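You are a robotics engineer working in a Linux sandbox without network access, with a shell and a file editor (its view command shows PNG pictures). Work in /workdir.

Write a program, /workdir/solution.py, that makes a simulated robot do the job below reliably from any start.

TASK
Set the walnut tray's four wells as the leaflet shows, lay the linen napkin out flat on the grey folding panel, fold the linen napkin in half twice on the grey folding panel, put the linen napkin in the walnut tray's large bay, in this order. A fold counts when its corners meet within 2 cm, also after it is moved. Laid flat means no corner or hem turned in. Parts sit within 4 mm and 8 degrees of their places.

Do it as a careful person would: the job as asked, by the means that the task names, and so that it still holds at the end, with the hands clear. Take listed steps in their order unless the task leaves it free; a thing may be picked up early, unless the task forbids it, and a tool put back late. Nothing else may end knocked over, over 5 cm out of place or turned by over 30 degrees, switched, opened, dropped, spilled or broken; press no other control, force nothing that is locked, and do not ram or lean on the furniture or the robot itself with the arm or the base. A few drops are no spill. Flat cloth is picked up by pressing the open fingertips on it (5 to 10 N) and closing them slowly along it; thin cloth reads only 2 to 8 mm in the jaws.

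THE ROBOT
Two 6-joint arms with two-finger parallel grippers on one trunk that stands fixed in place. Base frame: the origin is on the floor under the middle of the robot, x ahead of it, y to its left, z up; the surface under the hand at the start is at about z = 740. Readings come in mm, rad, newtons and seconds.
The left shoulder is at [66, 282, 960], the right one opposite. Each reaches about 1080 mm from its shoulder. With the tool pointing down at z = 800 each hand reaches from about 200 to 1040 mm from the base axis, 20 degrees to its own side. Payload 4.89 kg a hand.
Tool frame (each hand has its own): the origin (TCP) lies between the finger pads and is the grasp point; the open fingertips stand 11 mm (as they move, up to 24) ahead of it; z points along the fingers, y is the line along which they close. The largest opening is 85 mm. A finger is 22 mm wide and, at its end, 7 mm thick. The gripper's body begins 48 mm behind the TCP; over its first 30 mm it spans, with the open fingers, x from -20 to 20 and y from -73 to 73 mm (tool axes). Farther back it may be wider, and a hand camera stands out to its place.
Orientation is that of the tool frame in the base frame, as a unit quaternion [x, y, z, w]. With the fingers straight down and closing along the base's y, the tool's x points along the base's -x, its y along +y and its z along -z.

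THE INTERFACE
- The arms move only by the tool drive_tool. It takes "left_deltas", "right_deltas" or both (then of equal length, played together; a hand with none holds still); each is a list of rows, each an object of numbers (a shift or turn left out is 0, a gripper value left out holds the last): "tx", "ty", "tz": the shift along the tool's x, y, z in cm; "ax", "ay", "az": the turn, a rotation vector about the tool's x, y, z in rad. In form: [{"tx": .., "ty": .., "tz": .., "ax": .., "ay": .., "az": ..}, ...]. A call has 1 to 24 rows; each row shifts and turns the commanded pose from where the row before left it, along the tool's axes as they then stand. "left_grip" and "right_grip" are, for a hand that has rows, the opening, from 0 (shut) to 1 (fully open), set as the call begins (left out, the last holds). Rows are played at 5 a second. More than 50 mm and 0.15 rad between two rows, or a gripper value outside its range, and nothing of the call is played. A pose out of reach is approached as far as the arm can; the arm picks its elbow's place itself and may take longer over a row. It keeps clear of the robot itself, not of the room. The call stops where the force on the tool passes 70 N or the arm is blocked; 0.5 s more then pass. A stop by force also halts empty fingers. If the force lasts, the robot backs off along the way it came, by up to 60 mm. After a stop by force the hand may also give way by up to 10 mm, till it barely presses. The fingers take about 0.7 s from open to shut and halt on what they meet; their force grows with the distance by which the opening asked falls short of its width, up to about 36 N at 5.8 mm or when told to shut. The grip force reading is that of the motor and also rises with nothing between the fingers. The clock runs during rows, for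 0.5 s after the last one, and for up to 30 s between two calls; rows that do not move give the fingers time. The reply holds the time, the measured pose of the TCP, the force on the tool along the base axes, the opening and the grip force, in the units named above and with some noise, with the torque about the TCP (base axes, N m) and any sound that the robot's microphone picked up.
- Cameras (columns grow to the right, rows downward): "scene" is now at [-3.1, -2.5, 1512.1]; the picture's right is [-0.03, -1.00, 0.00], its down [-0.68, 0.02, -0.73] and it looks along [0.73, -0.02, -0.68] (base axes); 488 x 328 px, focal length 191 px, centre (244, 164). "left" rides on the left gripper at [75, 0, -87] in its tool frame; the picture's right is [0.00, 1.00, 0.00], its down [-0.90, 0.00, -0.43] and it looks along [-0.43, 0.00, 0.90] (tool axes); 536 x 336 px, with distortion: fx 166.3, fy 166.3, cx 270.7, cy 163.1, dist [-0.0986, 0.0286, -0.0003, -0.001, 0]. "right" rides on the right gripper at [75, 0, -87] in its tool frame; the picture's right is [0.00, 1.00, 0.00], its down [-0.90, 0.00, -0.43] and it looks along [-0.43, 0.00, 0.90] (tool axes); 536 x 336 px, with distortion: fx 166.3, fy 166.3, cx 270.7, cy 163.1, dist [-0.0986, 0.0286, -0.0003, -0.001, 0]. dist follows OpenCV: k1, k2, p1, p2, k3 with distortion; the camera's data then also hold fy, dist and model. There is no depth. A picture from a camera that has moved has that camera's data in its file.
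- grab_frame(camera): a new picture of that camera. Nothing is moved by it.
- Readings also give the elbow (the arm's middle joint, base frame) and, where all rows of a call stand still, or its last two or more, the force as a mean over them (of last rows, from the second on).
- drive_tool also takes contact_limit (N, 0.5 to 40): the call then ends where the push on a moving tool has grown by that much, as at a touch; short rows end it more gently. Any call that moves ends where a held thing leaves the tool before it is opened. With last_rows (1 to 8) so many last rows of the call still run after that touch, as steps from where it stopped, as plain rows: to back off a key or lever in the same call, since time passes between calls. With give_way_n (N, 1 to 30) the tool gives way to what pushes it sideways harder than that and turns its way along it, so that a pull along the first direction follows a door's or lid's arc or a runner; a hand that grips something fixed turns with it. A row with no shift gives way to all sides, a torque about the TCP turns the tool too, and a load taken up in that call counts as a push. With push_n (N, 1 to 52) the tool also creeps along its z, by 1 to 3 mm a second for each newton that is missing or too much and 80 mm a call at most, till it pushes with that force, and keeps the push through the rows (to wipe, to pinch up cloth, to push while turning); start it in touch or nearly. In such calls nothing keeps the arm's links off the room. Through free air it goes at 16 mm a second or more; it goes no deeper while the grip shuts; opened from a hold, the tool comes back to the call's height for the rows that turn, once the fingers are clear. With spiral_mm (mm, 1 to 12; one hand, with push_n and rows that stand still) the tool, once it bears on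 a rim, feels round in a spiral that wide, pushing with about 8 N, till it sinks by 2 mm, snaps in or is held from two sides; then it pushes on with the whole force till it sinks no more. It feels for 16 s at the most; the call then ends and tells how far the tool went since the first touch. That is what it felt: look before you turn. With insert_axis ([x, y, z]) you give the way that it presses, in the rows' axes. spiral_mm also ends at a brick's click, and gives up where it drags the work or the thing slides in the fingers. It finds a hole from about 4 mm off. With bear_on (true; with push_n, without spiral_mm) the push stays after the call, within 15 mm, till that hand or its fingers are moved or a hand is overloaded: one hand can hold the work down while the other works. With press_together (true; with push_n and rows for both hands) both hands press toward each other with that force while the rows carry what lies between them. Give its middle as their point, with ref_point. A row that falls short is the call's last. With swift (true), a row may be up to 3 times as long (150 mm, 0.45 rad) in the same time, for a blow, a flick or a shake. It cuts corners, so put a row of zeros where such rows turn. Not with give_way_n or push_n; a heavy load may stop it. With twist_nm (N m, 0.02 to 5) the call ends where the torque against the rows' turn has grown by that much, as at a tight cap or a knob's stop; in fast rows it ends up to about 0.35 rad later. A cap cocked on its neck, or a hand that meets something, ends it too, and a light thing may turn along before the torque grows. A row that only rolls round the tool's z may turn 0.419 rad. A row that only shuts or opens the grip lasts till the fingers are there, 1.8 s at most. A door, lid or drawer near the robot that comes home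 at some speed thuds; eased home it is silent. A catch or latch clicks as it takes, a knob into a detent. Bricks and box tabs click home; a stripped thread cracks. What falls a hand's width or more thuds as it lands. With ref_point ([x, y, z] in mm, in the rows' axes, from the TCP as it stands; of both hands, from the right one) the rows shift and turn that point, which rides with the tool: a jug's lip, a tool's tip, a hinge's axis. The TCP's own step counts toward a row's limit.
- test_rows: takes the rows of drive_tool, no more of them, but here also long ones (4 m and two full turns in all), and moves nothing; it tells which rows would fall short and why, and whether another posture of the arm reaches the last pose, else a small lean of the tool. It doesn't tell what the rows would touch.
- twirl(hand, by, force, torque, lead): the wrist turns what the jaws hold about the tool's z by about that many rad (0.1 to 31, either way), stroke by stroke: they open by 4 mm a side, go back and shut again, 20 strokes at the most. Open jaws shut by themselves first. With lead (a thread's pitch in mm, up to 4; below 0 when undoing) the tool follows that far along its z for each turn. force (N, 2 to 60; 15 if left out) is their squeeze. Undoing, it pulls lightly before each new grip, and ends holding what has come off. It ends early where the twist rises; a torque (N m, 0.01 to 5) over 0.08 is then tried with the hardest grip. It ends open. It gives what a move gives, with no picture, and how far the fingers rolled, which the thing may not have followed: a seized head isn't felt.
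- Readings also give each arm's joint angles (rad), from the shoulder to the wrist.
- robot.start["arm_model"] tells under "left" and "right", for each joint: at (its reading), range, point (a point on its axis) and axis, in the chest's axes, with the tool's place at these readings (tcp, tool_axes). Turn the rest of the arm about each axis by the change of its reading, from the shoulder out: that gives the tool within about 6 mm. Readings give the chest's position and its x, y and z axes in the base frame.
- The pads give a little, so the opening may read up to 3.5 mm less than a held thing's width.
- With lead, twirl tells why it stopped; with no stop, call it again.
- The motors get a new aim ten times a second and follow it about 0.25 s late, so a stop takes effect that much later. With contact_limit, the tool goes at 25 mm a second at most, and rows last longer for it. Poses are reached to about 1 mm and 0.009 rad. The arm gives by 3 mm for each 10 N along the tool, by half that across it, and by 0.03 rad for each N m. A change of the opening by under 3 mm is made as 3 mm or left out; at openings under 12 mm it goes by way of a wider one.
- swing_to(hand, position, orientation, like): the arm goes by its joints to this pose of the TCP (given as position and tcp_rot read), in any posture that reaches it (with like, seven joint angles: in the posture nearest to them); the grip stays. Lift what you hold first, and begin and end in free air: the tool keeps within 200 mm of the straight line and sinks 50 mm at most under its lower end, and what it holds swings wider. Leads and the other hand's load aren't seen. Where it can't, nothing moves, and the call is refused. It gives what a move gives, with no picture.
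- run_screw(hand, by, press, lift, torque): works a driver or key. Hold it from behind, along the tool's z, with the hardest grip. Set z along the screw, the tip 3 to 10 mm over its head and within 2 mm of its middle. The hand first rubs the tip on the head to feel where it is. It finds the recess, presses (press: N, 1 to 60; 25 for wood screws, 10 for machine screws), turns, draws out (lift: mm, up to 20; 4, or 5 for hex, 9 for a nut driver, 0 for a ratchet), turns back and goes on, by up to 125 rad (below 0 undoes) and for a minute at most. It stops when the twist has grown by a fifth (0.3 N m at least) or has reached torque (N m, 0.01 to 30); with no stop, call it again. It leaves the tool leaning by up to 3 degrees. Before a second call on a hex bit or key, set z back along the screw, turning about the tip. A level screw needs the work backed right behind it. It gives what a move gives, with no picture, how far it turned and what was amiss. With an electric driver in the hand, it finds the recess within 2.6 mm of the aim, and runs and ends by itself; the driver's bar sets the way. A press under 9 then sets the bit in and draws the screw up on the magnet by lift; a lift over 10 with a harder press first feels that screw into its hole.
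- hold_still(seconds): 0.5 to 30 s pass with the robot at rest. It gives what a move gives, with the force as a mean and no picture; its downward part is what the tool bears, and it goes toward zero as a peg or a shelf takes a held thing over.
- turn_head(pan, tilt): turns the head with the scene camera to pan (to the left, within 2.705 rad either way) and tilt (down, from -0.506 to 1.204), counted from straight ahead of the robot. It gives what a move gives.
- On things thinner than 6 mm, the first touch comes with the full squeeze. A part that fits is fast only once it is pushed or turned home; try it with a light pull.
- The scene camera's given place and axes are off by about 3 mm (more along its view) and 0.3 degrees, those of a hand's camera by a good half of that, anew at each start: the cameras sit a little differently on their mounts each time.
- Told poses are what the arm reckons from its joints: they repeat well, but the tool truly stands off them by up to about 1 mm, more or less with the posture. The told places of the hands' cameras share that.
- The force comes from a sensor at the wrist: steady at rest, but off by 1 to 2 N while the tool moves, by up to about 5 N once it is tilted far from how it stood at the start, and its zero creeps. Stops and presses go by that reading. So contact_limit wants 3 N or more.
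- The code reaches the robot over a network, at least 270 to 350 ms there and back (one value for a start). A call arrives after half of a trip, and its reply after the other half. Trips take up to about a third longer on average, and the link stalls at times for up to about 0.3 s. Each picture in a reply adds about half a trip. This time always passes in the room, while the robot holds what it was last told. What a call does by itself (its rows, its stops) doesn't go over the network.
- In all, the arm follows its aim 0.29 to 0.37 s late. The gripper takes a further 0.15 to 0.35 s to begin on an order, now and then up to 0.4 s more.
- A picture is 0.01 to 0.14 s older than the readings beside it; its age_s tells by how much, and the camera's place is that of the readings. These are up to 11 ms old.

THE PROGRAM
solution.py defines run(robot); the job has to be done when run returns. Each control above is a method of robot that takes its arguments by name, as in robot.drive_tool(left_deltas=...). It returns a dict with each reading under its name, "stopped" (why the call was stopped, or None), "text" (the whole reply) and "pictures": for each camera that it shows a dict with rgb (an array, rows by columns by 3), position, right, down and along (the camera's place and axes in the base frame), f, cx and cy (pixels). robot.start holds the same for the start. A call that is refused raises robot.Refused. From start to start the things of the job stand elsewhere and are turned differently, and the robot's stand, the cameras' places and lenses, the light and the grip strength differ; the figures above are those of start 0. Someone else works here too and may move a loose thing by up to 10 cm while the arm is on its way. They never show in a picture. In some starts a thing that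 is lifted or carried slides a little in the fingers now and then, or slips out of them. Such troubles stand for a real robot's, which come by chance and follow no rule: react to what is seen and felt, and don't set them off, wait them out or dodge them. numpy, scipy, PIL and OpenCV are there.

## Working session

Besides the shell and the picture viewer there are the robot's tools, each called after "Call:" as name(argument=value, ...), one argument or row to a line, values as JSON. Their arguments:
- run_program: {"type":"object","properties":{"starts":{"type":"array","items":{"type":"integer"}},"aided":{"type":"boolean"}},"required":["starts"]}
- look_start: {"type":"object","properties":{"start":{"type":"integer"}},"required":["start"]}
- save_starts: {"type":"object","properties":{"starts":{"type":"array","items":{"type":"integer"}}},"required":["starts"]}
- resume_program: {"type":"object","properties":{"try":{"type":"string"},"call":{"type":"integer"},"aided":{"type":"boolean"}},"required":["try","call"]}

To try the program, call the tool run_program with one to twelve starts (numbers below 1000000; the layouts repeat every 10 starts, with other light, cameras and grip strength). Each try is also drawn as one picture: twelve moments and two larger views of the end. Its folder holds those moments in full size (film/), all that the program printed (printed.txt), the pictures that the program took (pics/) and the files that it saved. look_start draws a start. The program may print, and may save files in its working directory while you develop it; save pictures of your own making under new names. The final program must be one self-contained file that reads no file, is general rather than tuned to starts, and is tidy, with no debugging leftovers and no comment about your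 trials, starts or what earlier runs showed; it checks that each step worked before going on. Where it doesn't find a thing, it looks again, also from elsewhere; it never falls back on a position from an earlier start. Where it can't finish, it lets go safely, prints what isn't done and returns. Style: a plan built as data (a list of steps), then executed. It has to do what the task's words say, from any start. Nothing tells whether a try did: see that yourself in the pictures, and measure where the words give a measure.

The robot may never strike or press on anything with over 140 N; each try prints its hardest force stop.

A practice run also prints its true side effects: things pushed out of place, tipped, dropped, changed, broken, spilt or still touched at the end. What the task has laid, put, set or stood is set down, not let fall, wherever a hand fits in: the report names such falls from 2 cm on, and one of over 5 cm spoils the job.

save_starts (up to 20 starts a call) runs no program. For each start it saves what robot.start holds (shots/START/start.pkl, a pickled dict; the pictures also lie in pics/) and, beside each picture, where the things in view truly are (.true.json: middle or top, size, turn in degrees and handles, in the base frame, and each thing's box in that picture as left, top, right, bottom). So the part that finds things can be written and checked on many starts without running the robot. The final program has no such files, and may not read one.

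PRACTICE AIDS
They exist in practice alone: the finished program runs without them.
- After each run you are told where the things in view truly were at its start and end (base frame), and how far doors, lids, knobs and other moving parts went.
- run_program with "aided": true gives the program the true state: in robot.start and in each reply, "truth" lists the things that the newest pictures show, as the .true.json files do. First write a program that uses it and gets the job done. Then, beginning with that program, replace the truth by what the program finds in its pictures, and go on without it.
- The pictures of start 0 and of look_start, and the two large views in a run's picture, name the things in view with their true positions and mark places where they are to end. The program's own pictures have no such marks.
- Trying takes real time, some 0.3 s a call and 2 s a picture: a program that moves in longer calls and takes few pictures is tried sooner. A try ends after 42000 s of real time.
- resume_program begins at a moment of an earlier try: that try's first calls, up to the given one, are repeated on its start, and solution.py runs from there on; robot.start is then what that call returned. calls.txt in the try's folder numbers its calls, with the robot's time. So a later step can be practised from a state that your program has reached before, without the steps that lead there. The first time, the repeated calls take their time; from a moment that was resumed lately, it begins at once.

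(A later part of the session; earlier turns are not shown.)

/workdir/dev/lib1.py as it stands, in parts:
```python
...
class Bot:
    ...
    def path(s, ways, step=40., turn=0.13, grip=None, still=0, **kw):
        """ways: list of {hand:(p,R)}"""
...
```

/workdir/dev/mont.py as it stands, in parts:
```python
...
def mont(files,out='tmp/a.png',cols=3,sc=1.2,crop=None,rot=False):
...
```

View /workdir/runs/057_start781/film.png

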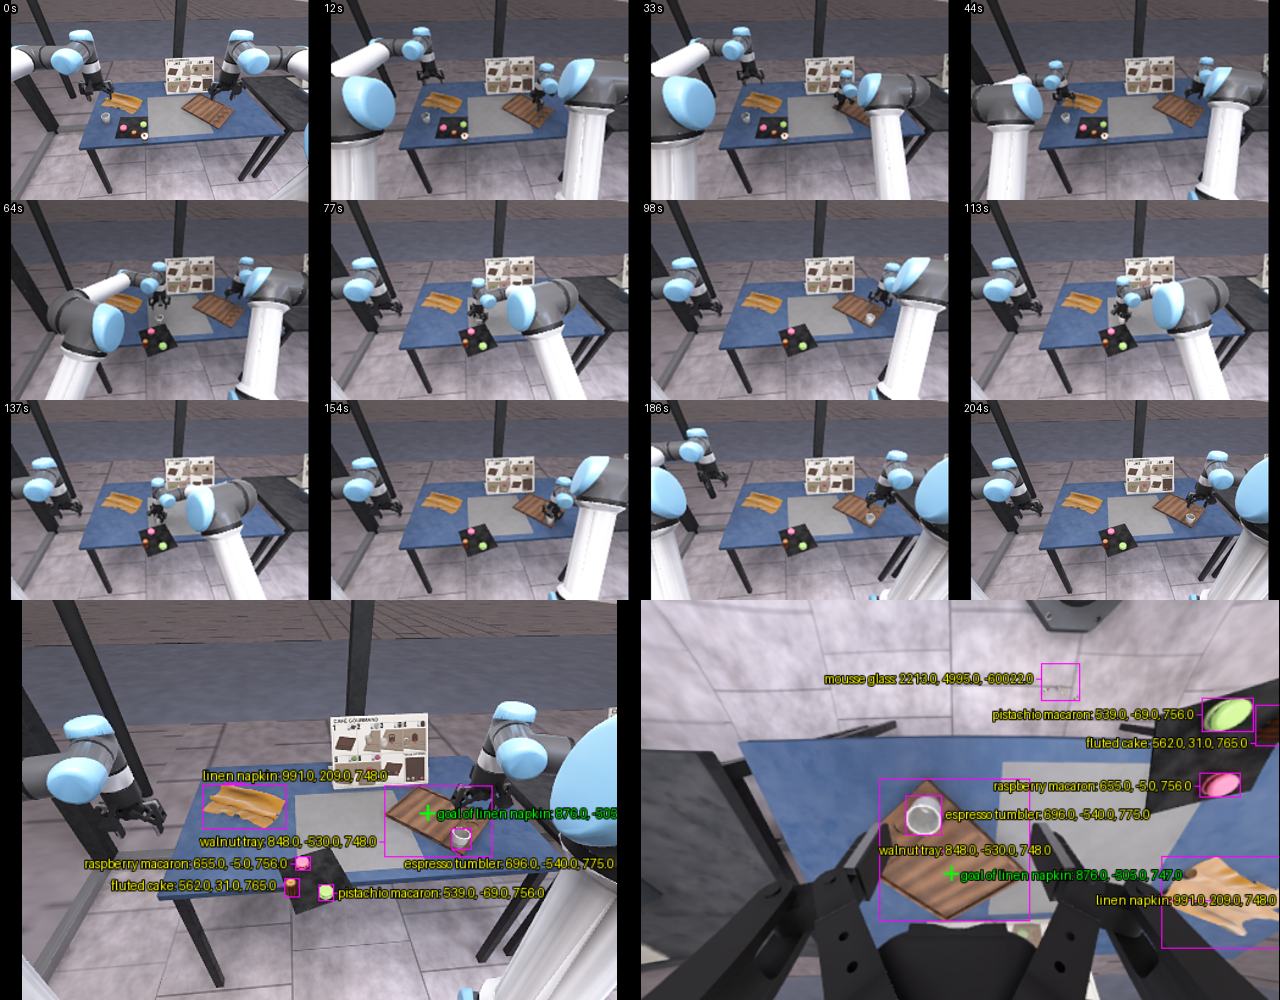

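```bash
cd /workdir && cat runs/057_start781/printed.txt; cut -c1-260 runs/057_start781/calls.txt | head -130; ls runs/057_start781/pics | wc -l
```

```text
Stopped: the mousse glass is nowhere seen standing. Not done: set the mousse glass in well 2; set the fluted cake in well 3; set the pistachio macaron in well 4; set the raspberry macaron in well 4; look over the wells; see that the panel is still clear; lay the napkin out flat on the panel; fold the napkin in half; fold the napkin in half again; put the napkin in the large bay; put the tray back; look over the wells once more
1 2.2 s drive_tool
2 3.3 s drive_tool
3 3.6 s grab_frame
4 5.5 s drive_tool
5 5.9 s grab_frame
6 7.9 s drive_tool
7 8.2 s grab_frame
8 11.9 s drive_tool
9 12.2 s grab_frame
10 17.5 s drive_tool
11 17.8 s grab_frame
12 24.3 s drive_tool
13 24.6 s grab_frame
14 26.4 s drive_tool
15 28.7 s drive_tool
16 33.2 s drive_tool
17 34.7 s drive_tool
18 36.2 s drive_tool
19 38.4 s drive_tool
20 38.7 s grab_frame
21 41.2 s drive_tool
22 41.5 s grab_frame
23 44.0 s drive_tool
24 44.3 s grab_frame
25 46.1 s drive_tool
26 46.4 s grab_frame
27 49.2 s drive_tool
28 50.7 s drive_tool
29 52.0 s drive_tool
30 53.1 s drive_tool
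31 58.1 s drive_tool
32 59.3 s drive_tool
33 61.0 s drive_tool
34 62.4 s drive_tool
35 63.5 s drive_tool
36 67.0 s drive_tool
37 71.0 s drive_tool
38 71.2 s grab_frame
39 73.0 s drive_tool
40 73.3 s grab_frame
41 77.0 s drive_tool
42 78.5 s drive_tool
43 80.0 s drive_tool
44 81.1 s drive_tool
45 86.7 s drive_tool
46 87.0 s grab_frame
47 89.0 s drive_tool
48 90.8 s drive_tool
49 92.6 s drive_tool
50 93.9 s drive_tool
51 95.8 s drive_tool
52 96.1 s grab_frame
53 97.6 s drive_tool
54 98.0 s grab_frame
55 99.7 s drive_tool
56 100.0 s grab_frame
57 102.8 s drive_tool
58 104.4 s drive_tool
59 105.7 s drive_tool
60 106.8 s drive_tool
61 112.5 s drive_tool
62 113.7 s drive_tool
63 114.8 s drive_tool
64 116.1 s drive_tool
65 118.1 s drive_tool
66 119.8 s drive_tool
67 121.3 s drive_tool
68 124.8 s drive_tool
69 125.1 s grab_frame
70 129.4 s drive_tool
71 129.7 s grab_frame
72 132.3 s drive_tool
73 132.6 s grab_frame
74 135.4 s drive_tool
75 137.2 s drive_tool
76 138.9 s drive_tool
77 140.0 s drive_tool
78 145.5 s drive_tool
79 145.8 s grab_frame
80 147.9 s drive_tool
81 149.5 s drive_tool
82 150.8 s drive_tool
83 153.6 s drive_tool
84 155.3 s drive_tool
85 156.8 s drive_tool
86 158.7 s drive_tool
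87 159.0 s grab_frame
88 163.8 s drive_tool
89 164.1 s grab_frame
90 166.2 s drive_tool
91 169.4 s drive_tool
92 171.7 s drive_tool
93 172.0 s grab_frame
94 174.6 s drive_tool
95 175.0 s grab_frame
96 177.6 s drive_tool
97 177.9 s grab_frame
98 181.6 s drive_tool
99 181.9 s grab_frame
100 186.1 s drive_tool
101 189.6 s drive_tool
102 189.9 s grab_frame
103 192.6 s drive_tool
104 192.9 s grab_frame
105 196.8 s drive_tool
106 197.1 s grab_frame
107 200.2 s drive_tool
108 200.4 s grab_frame
109 203.5 s drive_tool
66
```

```bash
cd /workdir && cat src/c_serve.py
```

```text
# ---------------------------------------------------------------- the table as last seen

SURVEY_SPOTS = {LEFT: [(705.0, 200.0), (700.0, 400.0), (700.0, 0.0), (850.0, 300.0)],
                RIGHT: [(750.0, -440.0), (700.0, -150.0), (700.0, -650.0), (850.0, -350.0)]}


def other(hand):
    return LEFT if hand == RIGHT else RIGHT


class Table:
    """What is known of the things on the table."""

    def __init__(self, rig):
        self.rig = rig
        self.panel = self.edge = self.tray = self.napkin = None
        self.tray_slid_by = np.zeros(2)
        self.places = {}
        self.served = []

    def overviews(self, *hands):
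        """Views from high above, one place after the other."""
        for spots in zip(*(SURVEY_SPOTS[hand] for hand in hands)):
            for hand, xy in zip(hands, spots):
                self.make_way(hand, xy)
                yield self.rig.look_down(hand, np.array(xy), 1135.0)

    def make_way(self, hand, xy):
        if gap(self.rig.pose(other(hand)).at, xy) < 450.0:
            self.rig.rest(other(hand))

    def note(self, view):
        """Take down the loose desserts and the napkin that an overview shows."""
        for dessert in DESSERTS:
            xy = None if dessert in self.served else spot(view, dessert)
            if xy is not None and gap(xy, view.origin) < 420.0:
                self.places[dessert] = xy
        cloth = find_cloth(view, *WORKTOP, TABLE + 8.0)
        if cloth is not None and cloth.area > (self.napkin.area if self.napkin else 0.12 * NAPKIN ** 2):
            self.napkin = cloth

    def seek(self, dessert):
        self.places.pop(dessert, None)
        for view in self.overviews(LEFT, RIGHT):
            self.note(view)
            if dessert in self.places:
                return
        raise Trouble(f"the {dessert.name} is nowhere seen standing")

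    def seek_napkin(self):
        self.napkin = None
        for view in self.overviews(LEFT, RIGHT):
            self.note(view)
            if self.napkin is not None:
                return
        raise Trouble("the napkin is nowhere seen")

    def seek_tray(self):
        for view in self.overviews(RIGHT):
            tray = find_tray(view, like=self.tray if self.served else None)
            if tray is not None and tray.outline_fit(view, 3.0) > 0.2:
                self.set_tray(tray)
                return
        raise Trouble("the tray is nowhere seen")

    def set_tray(self, tray):
        for dessert in self.served:
            self.places[dessert] = tray.place(self.tray.local(self.places[dessert]))
        self.tray = tray

    def free_wells(self, *beside):
        taken = [*(self.places[dessert] for dessert in self.served), *beside]
        return [well for well, xy in enumerate(self.tray.place(Tray.WELLS)) if all(gap(xy, t) > 45.0 for t in taken)]

    def look_at_wells(self):
        xy = self.tray.place(Tray.WELLS.mean(axis=0))
        self.make_way(RIGHT, xy)
        self.set_tray(self.tray.fitted(self.rig.look_down(RIGHT, xy, 935.0, yaw=0.0), self.free_wells()))

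    def obstacles(self, beside=None):
        """Rows of x, y, radius and top for what stands on the table."""
        rows = [(*xy, 8.0, TABLE + 25.0) for xy in self.napkin.outline[::12]] if self.napkin else []
        for dessert, xy in self.places.items():
            if dessert is not beside:
                stacked = dessert in self.served and dessert is RASPBERRY
                rows.append((*xy, dessert.width / 2 + 1.0, Tray.FLOOR + dessert.height * (2 if stacked else 1)))
        return np.array(rows).reshape(-1, 4)

    def tray_reach(self):
        """The y of the tray's leftmost corner."""
        return self.tray.corners()[:, 1].max()


def survey(table):
    """Find the panel, the tray and the desserts, and how the right hand's camera sits on its mount."""
    rig, views = table.rig, []
    rig.travel({hand: vantage(hand, np.array(SURVEY_SPOTS[hand][0]), 1135.0) for hand in HANDS})
    for view in table.overviews(LEFT, RIGHT):
        views.append(view)
        table.note(view)
        table.panel = find_panel(views)
        if len(views) > 1 and table.panel is not None and len(table.places) == len(DESSERTS):
            break
    if table.panel is None:
        raise Trouble("the panel is nowhere seen")
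    table.seek_tray()
    shots = []
    for yaw in (85.0, -85.0):
        rig.travel({RIGHT: vantage(RIGHT, table.tray.place(Tray.WELLS.mean(axis=0)), 935.0, yaw)}, clear=845.0)
        shots.append((rig.picture(RIGHT), rig.pose(RIGHT)))
    error = mount_error(shots, table.tray)
    if np.linalg.norm(error) < 10.0:
        rig.mount_error[RIGHT] = error
    table.set_tray(table.tray.fitted(View(shots[-1][0], shots[-1][1].axes @ rig.mount_error[RIGHT]), range(4)))


# ---------------------------------------------------------------- room for the napkin

PANEL_MARGIN, TRAY_MARGIN = 12.0, 22.0
TRAY_MAY_SHIFT = 42.0


def rim_hold(tray, uv, yaw, lean):
    axes = tool_axes(tray.turn + yaw, lean)
    tips = point(tray.place(uv), Tray.FLOOR + 2.0 + 11.0 * abs(axes[2, 0]))
    return Pose(tips - finger_length(10.0) * axes[:, 2], axes)


def best_rim_hold(table, shift):
    """The hold on the rim that leaves the hand room and leads the tray by that shift with the least twist."""
    tray, obstacles, options = table.tray, table.obstacles(), []
    holds = [((side * 123.0, v), yaw) for side in (-1, 1) for v in range(-50, 126, 25) for yaw in (90, -90)]
    holds += [((u, 149.0), yaw) for u in range(-100, 101, 25) for yaw in (0, 180)]
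    for (uv, yaw), lean in itertools.product(holds, range(-24, 25, 8)):
        xy, pose = tray.place(uv), rim_hold(tray, uv, yaw, lean)
        hand_radius = 10.0 + (obstacles[:, 3] - Tray.RIM) * (1.3 + abs(lean) / 20.0)
        roomy = np.all(np.linalg.norm(obstacles[:, :2] - xy, axis=1) > obstacles[:, 2] + hand_radius)
        if roomy and pose.at[0] < FARTHEST and can_hold(RIGHT, pose) and can_hold(RIGHT, shifted(pose, shift)):
            options.append((abs(across(xy - tray[:2]) @ unit(shift)) + 2.0 * abs(lean), pose))
    if not options:
        raise Trouble("the tray's rim is out of reach")
    return min(options, key=lambda option: option[0])[1]


def slide_tray(table, shift):
    """Lead the tray by its rim, and see where that has brought it."""
    rig, before, taken = table.rig, table.tray, False
    hold = best_rim_hold(table, shift)
    table.make_way(RIGHT, hold.at)
    rig.travel({RIGHT: raised(hold, 20.0)}, clear=845.0, grip=26.0)
    if before.shows_in(rig.view(RIGHT)) and not rig.move(RIGHT, hold, step=8.0, contact_limit=8.0):
        rig.stay([RIGHT], 4, grip=0.0)
        taken = rig.opening(RIGHT) > 5.0
        if taken:
            rig.move(RIGHT, shifted(hold, shift), step=5.0, contact_limit=30.0)
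        rig.stay([RIGHT], 1, grip=26.0)
    table.seek_tray()
    table.look_at_wells()
    if taken:
        table.tray_slid_by += np.subtract(table.tray[:2], before[:2])


def make_room(table):
    """Slide the tray aside where it lies on the part of the panel that the napkin needs."""
    for _ in range(4):
        lacking = PANEL_MARGIN + NAPKIN + TRAY_MARGIN - (table.panel[1][1] - table.tray_reach())
        if lacking < 8.0:
            return
        slide_tray(table, np.array([0.0, -lacking]))
    raise Trouble("the tray stays in the napkin's way")


def put_tray_back(table):
    """Undo the tray's shift, unless it was a small one."""
    for _ in range(4):
        if np.linalg.norm(table.tray_slid_by) < TRAY_MAY_SHIFT:
            return
        slide_tray(table, -table.tray_slid_by)
    raise Trouble("the tray stays out of its place")


# ---------------------------------------------------------------- the desserts

Sighting = namedtuple("Sighting", "xy foot askew")
Held = namedtuple("Held", "hand dessert height yaw lean")
Seat = namedtuple("Seat", "offset slant")


def hold_pose(dessert, xy, foot, yaw, lean):
    """The pose in which the hand holds a dessert that stands at xy with its foot at that height."""
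    axes = tool_axes(yaw, lean)
    lowest = finger_length(dessert.width) * -axes[2, 2] + 11.0 * abs(axes[2, 0])
    return Pose(point(xy, foot + dessert.tips + lowest), axes)


def clearance(xy, yaw, reach, obstacles):
    """The room between each obstacle and fingers that stand out by reach to both sides of xy."""
    side, apart = across(toward(yaw)), obstacles[:, :2] - xy
    beside = apart - np.clip(apart @ side, -reach, reach)[:, None] * side
    return np.linalg.norm(beside, axis=1) - obstacles[:, 2] - 13.0


def roomiest_yaw(table, hand, dessert, xy, lean, liked):
    """The yaw near the liked one in which the open fingers have room round the dessert, or None."""
    obstacles = table.obstacles(beside=dessert)
    scores = {yaw: np.min(clearance(xy, yaw, dessert.width / 2 + 22.0, obstacles), initial=20.0)
              - 0.04 * abs(wrapped(yaw - liked))
              for yaw in liked + np.arange(-180.0, 180.0, 10.0)
              if can_hold(hand, hold_pose(dessert, xy, TABLE, yaw, lean))}
    return max(scores, key=scores.get, default=None)


def well_approach(tray, dessert, well):
    """The yaw and lean for setting a dessert into a well, the fingers as near crosswise to the row as can be."""
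    options = [(2.0 * abs(lean) + abs(skew) + 0.02 * abs(wrapped(yaw)), wrapped(yaw), lean)
               for way, skew, lean in itertools.product((0, 180), range(-45, 46, 15), range(-28, 29, 4))
               for yaw in [tray.turn + way + skew]
               if can_hold(RIGHT, hold_pose(dessert, tray.place(Tray.WELLS[well]), Tray.FLOOR, yaw, lean))]
    if not options:
        raise Trouble("the well is out of reach")
    return min(options)[1:]


def sight(table, hand, dessert, yaw):
    """Look at a dessert from straight above. None if it is gone from there or the hand is too short."""
    for _ in range(3):
        table.make_way(hand, table.places[dessert])
        view = table.rig.look_down(hand, table.places[dessert], 935.0, yaw)
        xy = spot(view, dessert, near=table.places[dessert])
        if xy is None:
            table.seek(dessert)
            return None
        table.places[dessert] = xy
        if gap(xy, view.origin) < 18.0:
            if np.all(abs(table.tray.local(xy)) < Tray.HALF + dessert.width / 2):
                foot, askew = Tray.FLOOR + 2.0, True
                if PISTACHIO in table.served and gap(xy, table.places[PISTACHIO]) < 25.0:
                    foot = Tray.FLOOR + PISTACHIO.height
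            else:
                share = slate_share(view, xy, dessert, table.panel)
                foot, askew = TABLE + 5.0 * min(share / 0.6, 1.0), 0.1 < share < 0.4
            table.places[dessert] = middle(view, dessert, xy, foot)
            return Sighting(table.places[dessert], foot, askew)
    return None


def pick_up(table, hand, dessert, seen, yaw, lean, seen_twice):
    """Close the fingers gently round the dessert. None if it is missed, or if a last look shows it elsewhere."""
    rig, pose = table.rig, hold_pose(dessert, seen.xy, seen.foot, yaw, lean)
    over = raised(pose, dessert.height - dessert.tips + 10.0)
    rig.travel({hand: over}, clear=848.0, grip=dessert.width + 20.0)
    xy = spot(rig.view(hand), dessert, seen.foot, near=seen.xy)
    if xy is not None and gap(xy, seen.xy) > 15.0 and not seen_twice:
        table.places[dessert] = xy
        return None
    if not rig.move(hand, pose, step=8.0, contact_limit=6.0):
        for grip in dessert.grips:
            for opening in (dessert.grips[0] + 4.0, grip, None):
                rig.stay([hand], 1, grip=opening)
            if rig.squeeze(hand) >= dessert.hold:
                break
        if rig.grips(hand):
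            return Held(hand, dessert, rig.pose(hand).at[2] - seen.foot, yaw, lean)
    rig.stay([hand], 2, grip=dessert.width + 20.0)
    rig.move(hand, over, step=20.0)
    return None


def carrying_heights(table, dessert, places, yaws):
    """How high the foot of a dessert is carried along a route.

    It keeps low over free ground, so that it cannot slide far in the fingers, and clears all else by more than that.
    """
    obstacles, heights = table.obstacles(beside=dessert), []
    for xy, yaw in zip(places, yaws):
        touched = ((clearance(xy, yaw, dessert.width / 2 + 12.0, obstacles) < 4.0)
                   | (np.linalg.norm(obstacles[:, :2] - xy, axis=1) < obstacles[:, 2] + dessert.width / 2 + 7.0))
        over_tray = np.all(abs(table.tray.local(xy)) < Tray.HALF + 50.0)
        heights.append(np.max(obstacles[touched, 3] + 20.0, initial=Tray.RIM + 20.0 if over_tray else TABLE + 17.0))
    steps = abs(np.subtract.outer(range(len(places)), range(len(places))))
    return np.max(ndimage.maximum_filter1d(heights, 3, mode="nearest") - 15.0 * steps, axis=1)


def carry(table, held, goal, yaw):
    """Carry a dessert to goal, turning it to yaw, by the straight or bowed route on which it stays lowest."""
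    rig, hand = table.rig, held.hand
    start = rig.pose(hand)
    rolls = [posture(hand, pose)[1] for pose in (start, Pose(point(goal, start.at[2]), tool_axes(yaw, held.lean)))]
    turn = wrapped(yaw - held.yaw)
    turn -= 360.0 * round((turn - rolls[1] + rolls[0]) / 360.0)
    shares = np.linspace(0.0, 1.0, 2 + int(max(gap(start.at, goal) / 20.0, abs(turn) / 8.0)))
    way, yaws = goal - start.at[:2], held.yaw + shares * turn
    bounds = np.array([start.at[:2], goal, table.panel[0], table.panel[1] - (150.0, 0.0)])
    routes = []
    for bow in np.linspace(-0.35, 0.35, 15):
        places = start.at[:2] + np.outer(shares, way) + np.outer(bow * np.sin(math.pi * shares), across(way))
        places = np.clip(places, bounds.min(axis=0), bounds.max(axis=0))
        heights = carrying_heights(table, held.dessert, places, yaws)
        poses = [Pose(point(xy, z + held.height), tool_axes(angle, held.lean))
                 for xy, z, angle in zip(places, heights, yaws)]
        routes.append((sum(not reaches(hand, pose) for pose in poses), heights.mean() + 15.0 * abs(bow), poses))
    stop = rig.move(hand, *min(routes, key=lambda route: route[:2])[2], step=32.0, holds=lambda: rig.grips(hand))
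    table.places[held.dessert] = rig.pose(hand).at[:2]
    return None if stop else held._replace(yaw=yaw)


def let_go(table, hand, dessert):
    rig = table.rig
    rig.stay([hand], 2, grip=dessert.width + 12.0)
    rig.move(hand, at_height(rig.pose(hand), max(rig.pose(hand).at[2], 848.0)), step=25.0)


def set_down(table, held, xy, foot):
    """Lower a dessert till it stands and let go. Gives by how much it came to rest too high."""
    rig, hand = table.rig, held.hand
    pose = Pose(point(xy, foot + held.height), tool_axes(held.yaw, held.lean))
    deepest = -6.0 if rig.squeeze(hand) > 10.0 else 0.3
    for height, step in ((12.0, 15.0), (7.0, 3.0), (deepest, 1.2)):
        if rig.move(hand, raised(pose, height), step=step, contact_limit=3.5, holds=lambda: rig.grips(hand)):
            break
    too_high = rig.pose(hand).at[2] - pose.at[2]
    table.places[held.dessert] = np.array(xy)
    let_go(table, hand, held.dessert)
    return too_high


def free_spot(table, hand, dessert):
    """A clear place on the panel that both hands reach."""
    spots = [np.array([x, table.panel[1][1] - inset]) for x in (740.0, 680.0, 780.0) for inset in range(80, 300, 40)]
    obstacles = table.obstacles(beside=dessert)

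    def worth(xy):
        room = np.min(np.linalg.norm(obstacles[:, :2] - xy, axis=1) - obstacles[:, 2], initial=90.0)
        return min(room, np.max(abs(table.tray.local(xy)) - Tray.HALF)) - 0.05 * abs(xy[1] + 50.0)
    return max((xy for xy in spots if can_hold(hand, hold_pose(dessert, xy, TABLE, 0.0, 0.0))), key=worth)


def to_panel(table, held):
    """Stand a held dessert upright on the panel."""
    xy = free_spot(table, held.hand, held.dessert)
    table.make_way(held.hand, xy)
    fits = [yaw for yaw in (held.yaw, 0.0) if can_hold(held.hand, hold_pose(held.dessert, xy, TABLE, yaw, held.lean))]
    carried = carry(table, held, xy, fits[0] if fits else 0.0)
    if carried:
        set_down(table, carried, xy, TABLE)
    else:
        let_go(table, held.hand, held.dessert)


def to_well(table, held, well, foot, yaw):
    """Set a held dessert into a well. Gives by how much it came to rest too high, or None if it did not get there."""
    xy, side = table.tray.place(Tray.WELLS[well]), across(toward(table.tray.turn))
    ways_in = [way for way in (xy + 70.0 * side, xy - 70.0 * side)
               if can_hold(RIGHT, hold_pose(held.dessert, way, foot, yaw, held.lean))]
    way_in = min(ways_in, key=lambda way: gap(way, table.places[held.dessert]), default=xy)
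    carried = carry(table, held, way_in, yaw)
    if carried and not table.tray.shows_in(table.rig.view(RIGHT)):
        to_panel(table, carried)
        table.seek_tray()
        table.look_at_wells()
        return None
    carried = carried and carry(table, carried, xy, yaw)
    if not carried:
        let_go(table, RIGHT, held.dessert)
        return None
    return set_down(table, carried, xy, foot)


def look_into_well(table, dessert, well, foot):
    """How far the dessert is seen to stand off the middle of its well and, for the cake, how it leans."""
    yaw, _ = well_approach(table.tray, dessert, well)
    view = table.rig.look_down(RIGHT, table.tray.place(Tray.WELLS[well]), 935.0, yaw)
    if not table.tray.shows_in(view):
        table.seek_tray()
        view = table.rig.look_down(RIGHT, table.tray.place(Tray.WELLS[well]), 935.0, yaw)
    xy = spot(view, dessert, foot, near=table.places[dessert])
    if xy is None:
        return Seat(math.inf, np.zeros(2))
    table.set_tray(table.tray.fitted(view, table.free_wells(xy)))
    top = table.places[dessert] = middle(view, dessert, xy, foot)
    slant = cake_slant(view, top, foot) if dessert is CAKE else np.zeros(2)
    return Seat(gap(top, table.tray.place(Tray.WELLS[well])), slant)


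def settle(table, dessert, well, foot):
    """How far a dessert ends off its well's middle. If its foot has caught on the edge, it is led the way it leans."""
    seat = look_into_well(table, dessert, well, foot)
    for allowed in (0.95, 1.15):
        if seat.offset > 6.0 or np.linalg.norm(seat.slant) < allowed:
            break
        caught = Sighting(table.tray.place(Tray.WELLS[well]), foot + 2.0, True)
        if pick_up(table, RIGHT, dessert, caught, *well_approach(table.tray, dessert, well), seen_twice=True):
            table.rig.move(RIGHT, shifted(table.rig.pose(RIGHT), 3.5 * unit(seat.slant)), step=1.0)
            let_go(table, RIGHT, dessert)
        seat = look_into_well(table, dessert, well, foot)
    return seat.offset if np.linalg.norm(seat.slant) < 1.5 else math.inf


def footing(on):
    return Tray.FLOOR + (on.height if on else 0.0)


def serve(table, dessert, well, on=None):
    """Set a dessert into a well, or on the dessert in it. Where it cannot go straight, it goes by way of the panel."""
    doubts, seen = 0, None
    for _ in range(14):
        if dessert not in table.places:
            table.seek(dessert)
        yaw, lean = well_approach(table.tray, dessert, well)
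        xy = table.places[dessert]
        direct = can_hold(RIGHT, hold_pose(dessert, xy + 25.0 * unit(xy - SHOULDER[RIGHT][:2]), TABLE, 0.0, 0.0))
        hand = RIGHT if direct or xy[1] < -150.0 else LEFT
        liked = yaw if hand == RIGHT else 0.0
        before, seen = seen, sight(table, hand, dessert, liked)
        if seen is None:
            continue
        straight = hand == RIGHT and not seen.askew
        for grip_lean in ([lean] if straight else []) + [0.0, 8.0, 16.0, 24.0]:
            grip_yaw = roomiest_yaw(table, hand, dessert, seen.xy, grip_lean, liked)
            if grip_yaw is not None:
                break
        else:
            raise Trouble(f"the {dessert.name} is out of reach")
        held = pick_up(table, hand, dessert, seen, grip_yaw, grip_lean, before and gap(before.xy, seen.xy) < 4.0)
        if held and not (straight and grip_lean == lean):
            to_panel(table, held)
            if seen.foot > Tray.FLOOR:
                table.look_at_wells()
        elif held:
            too_high = to_well(table, held, well, footing(on), yaw)
            offset = math.inf if too_high is None else settle(table, dessert, well, footing(on))
            if offset < max(dessert.play, 2.8):
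                doubts += 1
                if too_high < 2.5 and offset < dessert.play or doubts > 2:
                    table.served.append(dessert)
                    return
    raise Trouble(f"the {dessert.name} does not sit in its place")


def look_over_wells(table, setting):
    """See that the uppermost dessert of each well still sits in its place, and set it anew if not."""
    table.rig.rest(LEFT)
    for dessert, well, on in {place[1]: place for place in setting}.values():
        if all(look_into_well(table, dessert, well, footing(on)).offset > 4.0 for _ in range(2)):
            table.served.remove(dessert)
            serve(table, dessert, well, on)
```

```bash
cd /workdir && ls runs/057_start781/ runs/057_start781/pics runs/057_start781/film && cat dev/pl.py dev/pv.py dev/w1.py dev/build.sh
```

```text
runs/057_start781/:
calls.txt
film
film.png
pics
printed.txt
solution.py

runs/057_start781/film:
00_0s.png
01_12s.png
02_33s.png
03_44s.png
04_64s.png
05_77s.png
06_98s.png
07_113s.png
08_137s.png
09_154s.png
10_186s.png
11_204s.png

runs/057_start781/pics:
000_left.json
000_left.png
000_right.json
000_right.png
000_scene.json
000_scene.png
003_left.json
003_left.png
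006_right.json
006_right.png
008_right.json
008_right.png
011_right.json
011_right.png
014_right.json
014_right.png
017_right.json
017_right.png
026_right.json
026_right.png
028_right.json
028_right.png
031_left.json
031_left.png
033_left.json
033_left.png
049_right.json
049_right.png
051_right.json
051_right.png
059_right.json
059_right.png
066_right.json
066_right.png
069_right.json
069_right.png
071_right.json
071_right.png
087_right.json
087_right.png
090_right.json
090_right.png
092_right.json
092_right.png
100_right.json
100_right.png
109_right.json
109_right.png
112_right.json
112_right.png
116_left.json
116_left.png
119_right.json
119_right.png
121_left.json
121_left.png
123_right.json
123_right.png
127_left.json
127_left.png
129_right.json
129_right.png
132_left.json
132_left.png
134_right.json
134_right.png
import glob,json,os,sys
out=[]
for p in sorted(glob.glob(f'/workdir/runs/{sys.argv[1]}_start{sys.argv[2]}/pics/*.json'))[-int(sys.argv[3]):]:
    j=json.load(open(p)); out.append(os.path.basename(p)[:5]+'(%d,%d,%d)'%tuple(j['position']))
print(' '.join(out))
G=[l.split()[0] for l in open(f'/workdir/runs/{sys.argv[1]}_start{sys.argv[2]}/calls.txt') if 'grab_frame' in l]; print('calls',' '.join(G[-int(sys.argv[3]):]))
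"""pv.py RUN START name,name.. : top views of a pure run's pictures"""
import sys,json; sys.path[:0]=['/workdir/tmp','/workdir/dev']
from pure import *; from mont import mont
def load(run,st,n):
    import glob
    p=glob.glob(f'/workdir/runs/{run}_start{st}/pics/{n}*.json')[0][:-5]; d=json.load(open(p+'.json')); d['rgb']=cv2.imread(p+'.png')[...,::-1]; return View(d),p.split('_')[-1]
if __name__=='__main__':
    np.set_printoptions(suppress=True,precision=0,linewidth=200); ims=[]
    for n in sys.argv[3].split(','):
        v,cam=load(sys.argv[1],sys.argv[2],n); y=v.origin[1]; x0=570 if cam=='right' else v.origin[0]-70
        c=find_cloth(v,(520,y-320),(1160,y+320)); X,Y=np.meshgrid(np.arange(x0+420,x0,-1.),np.arange(y+230,y-230,-1.),indexing='ij')
        im=np.ascontiguousarray(np.nan_to_num(sample(v,point(np.stack([X,Y],-1),743.))).clip(0,255).astype(np.uint8)[:420,:460,::-1])
        px=lambda p:(int(y+230-p[1]),int(x0+420-p[0]))
        if cam=='left':
            K=c.near_corners()
            for k in K: cv2.line(im,px(k.tip),px(k.tip+20.5*k.inward),(0,0,255),2)
            print(n,[(k.tip,round(heading(k.inward))) for k in K],round(gap(K[0].tip,K[1].tip)))
        else:
            for t in c.tips: cv2.circle(im,px(t),3,(0,0,255),1)
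            print(n,'sides',c.sides(),'blunt',c.bluntness(),'skew',round(c.skew()))
        cv2.putText(im,n,(2,16),0,.6,(0,255,0),1); ims.append(im)
    mont(ims,'/workdir/tmp/a.png',int(sys.argv[4]) if len(sys.argv)>4 else 4,float(sys.argv[5]) if len(sys.argv)>5 else 1.0)

def _ints(a): return str(np.round(np.array(a,float)).astype(int).tolist()).replace(' ','')
def _K(): return np.array(TRUTH['linen napkin']['own_corners']) if 'linen napkin' in TRUTH else None
def _true():
    K=_K()
    if K is None: return ''
    return f"T{_ints(K)} open {TRUTH['linen napkin']['lies_open']:.2f} top {TRUTH['linen napkin']['top_z']-740:.0f} d{_ints([np.linalg.norm(K[i]-K[j]) for i,j in((0,1),(1,2),(2,3),(3,0),(0,2),(1,3))])}"
def _peek(tag):
    if TRUTH:
        _take(RIG[0].robot.grab_frame(camera='scene').get('truth')); log(tag,_true())
_lan=look_at_napkin
def look_at_napkin(*a,**k):
    c=_lan(*a,**k); f=sys._getframe(1); n=f.f_code.co_name; SHOTS[-1]['tag']=n
    log(n,f.f_back.f_code.co_name,'hem' if 'hem' in n else 'tips',_ints([[*k.tip,heading(k.inward)] for k in c.near_corners()] if 'hem' in n else c.tips),*([] if 'hem' in n else ['cor',_ints(c.corners),'sides',_ints(c.sides()),'blunt',_ints(c.bluntness()),'skew',c.skew()]))
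    if TRUTH: log('     ',_true())
    return c
def _checked(n):
    f=globals()[n]
    def w(*a,**k):
        r=f(*a,**k); log('CHECK',n,r); K=_K()
        if K is None or not FORCE or r: return r
        d=max(np.linalg.norm(K[0]-K[3]),np.linalg.norm(K[1]-K[2])) if n=='is_halved' else max(np.linalg.norm(p-q) for p in K for q in K)
        return d<45
    globals()[n]=w
FORCE=False
_checked('is_halved'); _checked('is_quartered')
def _after(n,peek=True):
    f=globals()[n]
    def w(*a,**k):
        r=f(*a,**k); g=RIG[0]; log(n,'->',r,(g.opening(LEFT),g.opening(RIGHT)))
        if peek: _peek('     ')
        return r
    globals()[n]=w
_after('scoop'); _after('far_corner'); _after('lies_flat',False); _after('lies_in_bay',False); _after('find_edge',False)
def _step(name,f):
    def w(table,*a):
        log('==',name); f(table,*a)
    return w
PLAN[:]=[(n,_step(n,f),a) for n,f,a in PLAN]
_st=slide_tray
def slide_tray(table,shift):
    def rel():
        if not TRUTH: return ''
        _take(RIG[0].robot.grab_frame(camera='scene').get('truth')); t=TRUTH['walnut tray']; T=Tray(*t['centre'][:2],t['yaw'])
        return fmt(T)+' '+' '.join(fmt(T.local(TRUTH[d.name]['centre'])-Tray.WELLS[w]) for d,w,_ in SETTING if d in table.served)+' '+_true()
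    log('before slide',shift,rel()); _st(table,shift); log('after slide',table.tray_slid_by,rel())
#!/bin/bash
# dev build: sources + logging wrappers (+ optional experiment file that redefines things)
cd /workdir; { cat src/a_core.py src/b_see.py src/c_serve.py; [ -f src/d_napkin.py ] && cat src/d_napkin.py; cat src/e_main.py dev/aid.py "$@" dev/wrap.py; } > solution.py; python3 -c "import solution"
```

```bash
cd /workdir; cat dev/mont.py | head -20; cat dev/aid.py dev/wrap.py; python3 - <<'E'
import sys; sys.path[:0]=['/workdir/dev']
import cv2
from mont import mont
d='/workdir/runs/057_start781/'
ims=[cv2.imread(d+p) for p in ['pics/031_left.png','pics/033_left.png','pics/049_right.png','pics/051_right.png']]
mont(ims,'/workdir/tmp/a.png',2,1.3)
ims=[cv2.imread(d+p) for p in ['film/03_44s.png','film/04_64s.png']]
print(ims[0].shape)
mont(ims,'/workdir/tmp/b.png',2,1.4)
E
```

```text
import sys,cv2,numpy as np,os
def mont(files,out='tmp/a.png',cols=3,sc=1.2,crop=None,rot=False):
    ims=[]
    for f in files:
        im=cv2.imread(f) if isinstance(f,str) else f
        if crop: im=im[crop[1]:crop[3],crop[0]:crop[2]]
        if rot: im=im[::-1,::-1]
        im=cv2.resize(im,None,fx=sc,fy=sc,interpolation=cv2.INTER_CUBIC if sc>=1 else cv2.INTER_AREA)
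        if isinstance(f,str): cv2.putText(im,os.path.basename(f)[:-4],(5,18),0,.6,(0,255,0),2)
        ims.append(im)
    H=max(i.shape[0] for i in ims);W=max(i.shape[1] for i in ims)
    ims=[cv2.copyMakeBorder(i,0,H-i.shape[0],0,W-i.shape[1],0) for i in ims]
    while len(ims)%cols: ims.append(ims[0]*0)
    cv2.imwrite(out,np.vstack([np.hstack(ims[i:i+cols]) for i in range(0,len(ims),cols)]))
if __name__=='__main__':
    import argparse
    a=argparse.ArgumentParser();a.add_argument('files',nargs='+');a.add_argument('-o',default='tmp/a.png');a.add_argument('-c',type=int,default=3);a.add_argument('-s',type=float,default=1.2);a.add_argument('--crop',type=int,nargs=4);a.add_argument('--rot',action='store_true')
    a=a.parse_args();mont(a.files,a.o,a.c,a.s,a.crop,a.rot)


# ---------------------------------------------------------------- dev helpers
import pickle,sys,traceback
SHOTS=[]; TRUTH={}; LOG=[]
def _take(T):
    T=T.get('things') if isinstance(T,dict) else T
    for t in T or []: TRUTH[t['name']]=t
def _picture(self,camera):
    r=self.robot.grab_frame(camera=camera); _take(r.get('truth'))
    f=sys._getframe(1); names=[]
    while f and len(names)<4: names.append(f.f_code.co_name); f=f.f_back
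    tag=[n for n in names if n not in('view','look_down','<genexpr>','<listcomp>','<dictcomp>','w')][0]
    SHOTS.append(dict(tag=tag,t=self.readings['clock'],cam=camera,pic=r['pictures'][camera],truth=dict(TRUTH),pose=tuple(self.pose(camera)) if camera!='scene' else None,err=self.mount_error.get(camera)))
    log(f'   pic#{len(SHOTS)-1}',camera,tag)
    return r['pictures'][camera]
Rig.picture=_picture
def fmt(x):
    if isinstance(x,Dessert): return x.name[:4]
    if isinstance(x,(float,np.floating)): return f'{x:.1f}'
    if isinstance(x,(tuple,list,np.ndarray)): return '('+' '.join(fmt(y) for y in x)+')' if len(x)<9 else '..'
    if isinstance(x,dict): return '{'+' '.join(f'{k}:{fmt(v)}' for k,v in x.items())+'}'
    return str(x) if isinstance(x,(str,int,bool,np.bool_,np.integer,type(None))) else ''
RIG=[]
def log(*a): LOG.append((f"{RIG[0].readings['clock']:.0f} " if RIG else '')+' '.join(fmt(x) for x in a))
_init=Rig.__init__
def _i(self,robot): _init(self,robot); RIG[:]=[self]; _take(robot.start.get('truth'))
Rig.__init__=_i
_play=Rig._play
def _p(self,rows,grip,how):
    s=_play(self,rows,grip,how)
    if s and not('contact_limit' in how and 'left the tool' not in s and 'block' not in s): log('   STOP',s[:90])
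    return s
Rig._play=_p
def traced(*names):
    G=globals()
    for n in names:
        def mk(f,n):
            def w(*a,**k):
                r=f(*a,**k); rd=RIG[0].readings
                log(n,*[x for x in a if isinstance(x,(str,Dessert))],'->',r,*([(rd['left_opening'],rd['left_gripper_force'],rd['right_opening'],rd['right_gripper_force'])] if n in('pick_up','pinch') else []))
                return r
            return w
        if n in G: G[n]=mk(G[n],n)
def dump():
    for s in SHOTS: s['pic']=dict(s['pic'],rgb=cv2.imencode('.png',np.asarray(s['pic']['rgb']))[1].tobytes())
    [pickle.dump(SHOTS[i:i+45],open(f'shots{i//45}.pkl','wb')) for i in range(0,len(SHOTS),45)]; open('log.txt','w').write('\n'.join(LOG)+'\n'); SHOTS.clear()
def layout():
    return {92:0,-48:1,147:2,-165:3,103:4,164:5,-95:6,-41:7,109:8,113:9}[int(round(TRUTH['walnut tray']['yaw']))]
def top(v,x0,x1,y0,y1,z=740,res=1.):
    X,Y=np.meshgrid(np.arange(x1,x0,-res),np.arange(y1,y0,-res),indexing='ij')
    uv=v.pixels(np.stack([X,Y,X*0+z],-1)).astype(np.float32)
    return cv2.remap(v.rgb,uv[...,0],uv[...,1],cv2.INTER_CUBIC).clip(0,255).astype(np.uint8)

traced('sight','pick_up','set_down','look_into_well','best_rim_hold','slide_tray','mount_error','find_tray','pinch')
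_ts=Tray.shows_in
def _t(self,view):
    r=_ts(self,view)
    if not r: log('tray_stands False')
    return r
Tray.shows_in=_t
_carry=carry
def carry(table,held,*a,**k):
    r=_carry(table,held,*a,**k); log('carry',r is not None,table.rig.opening(held.hand),table.rig.squeeze(held.hand)); return r
_run=run
def run(robot):
    try: _run(robot)
    except Exception: print(traceback.format_exc()[-500:])
    finally: dump()
(400, 640, 3)
```

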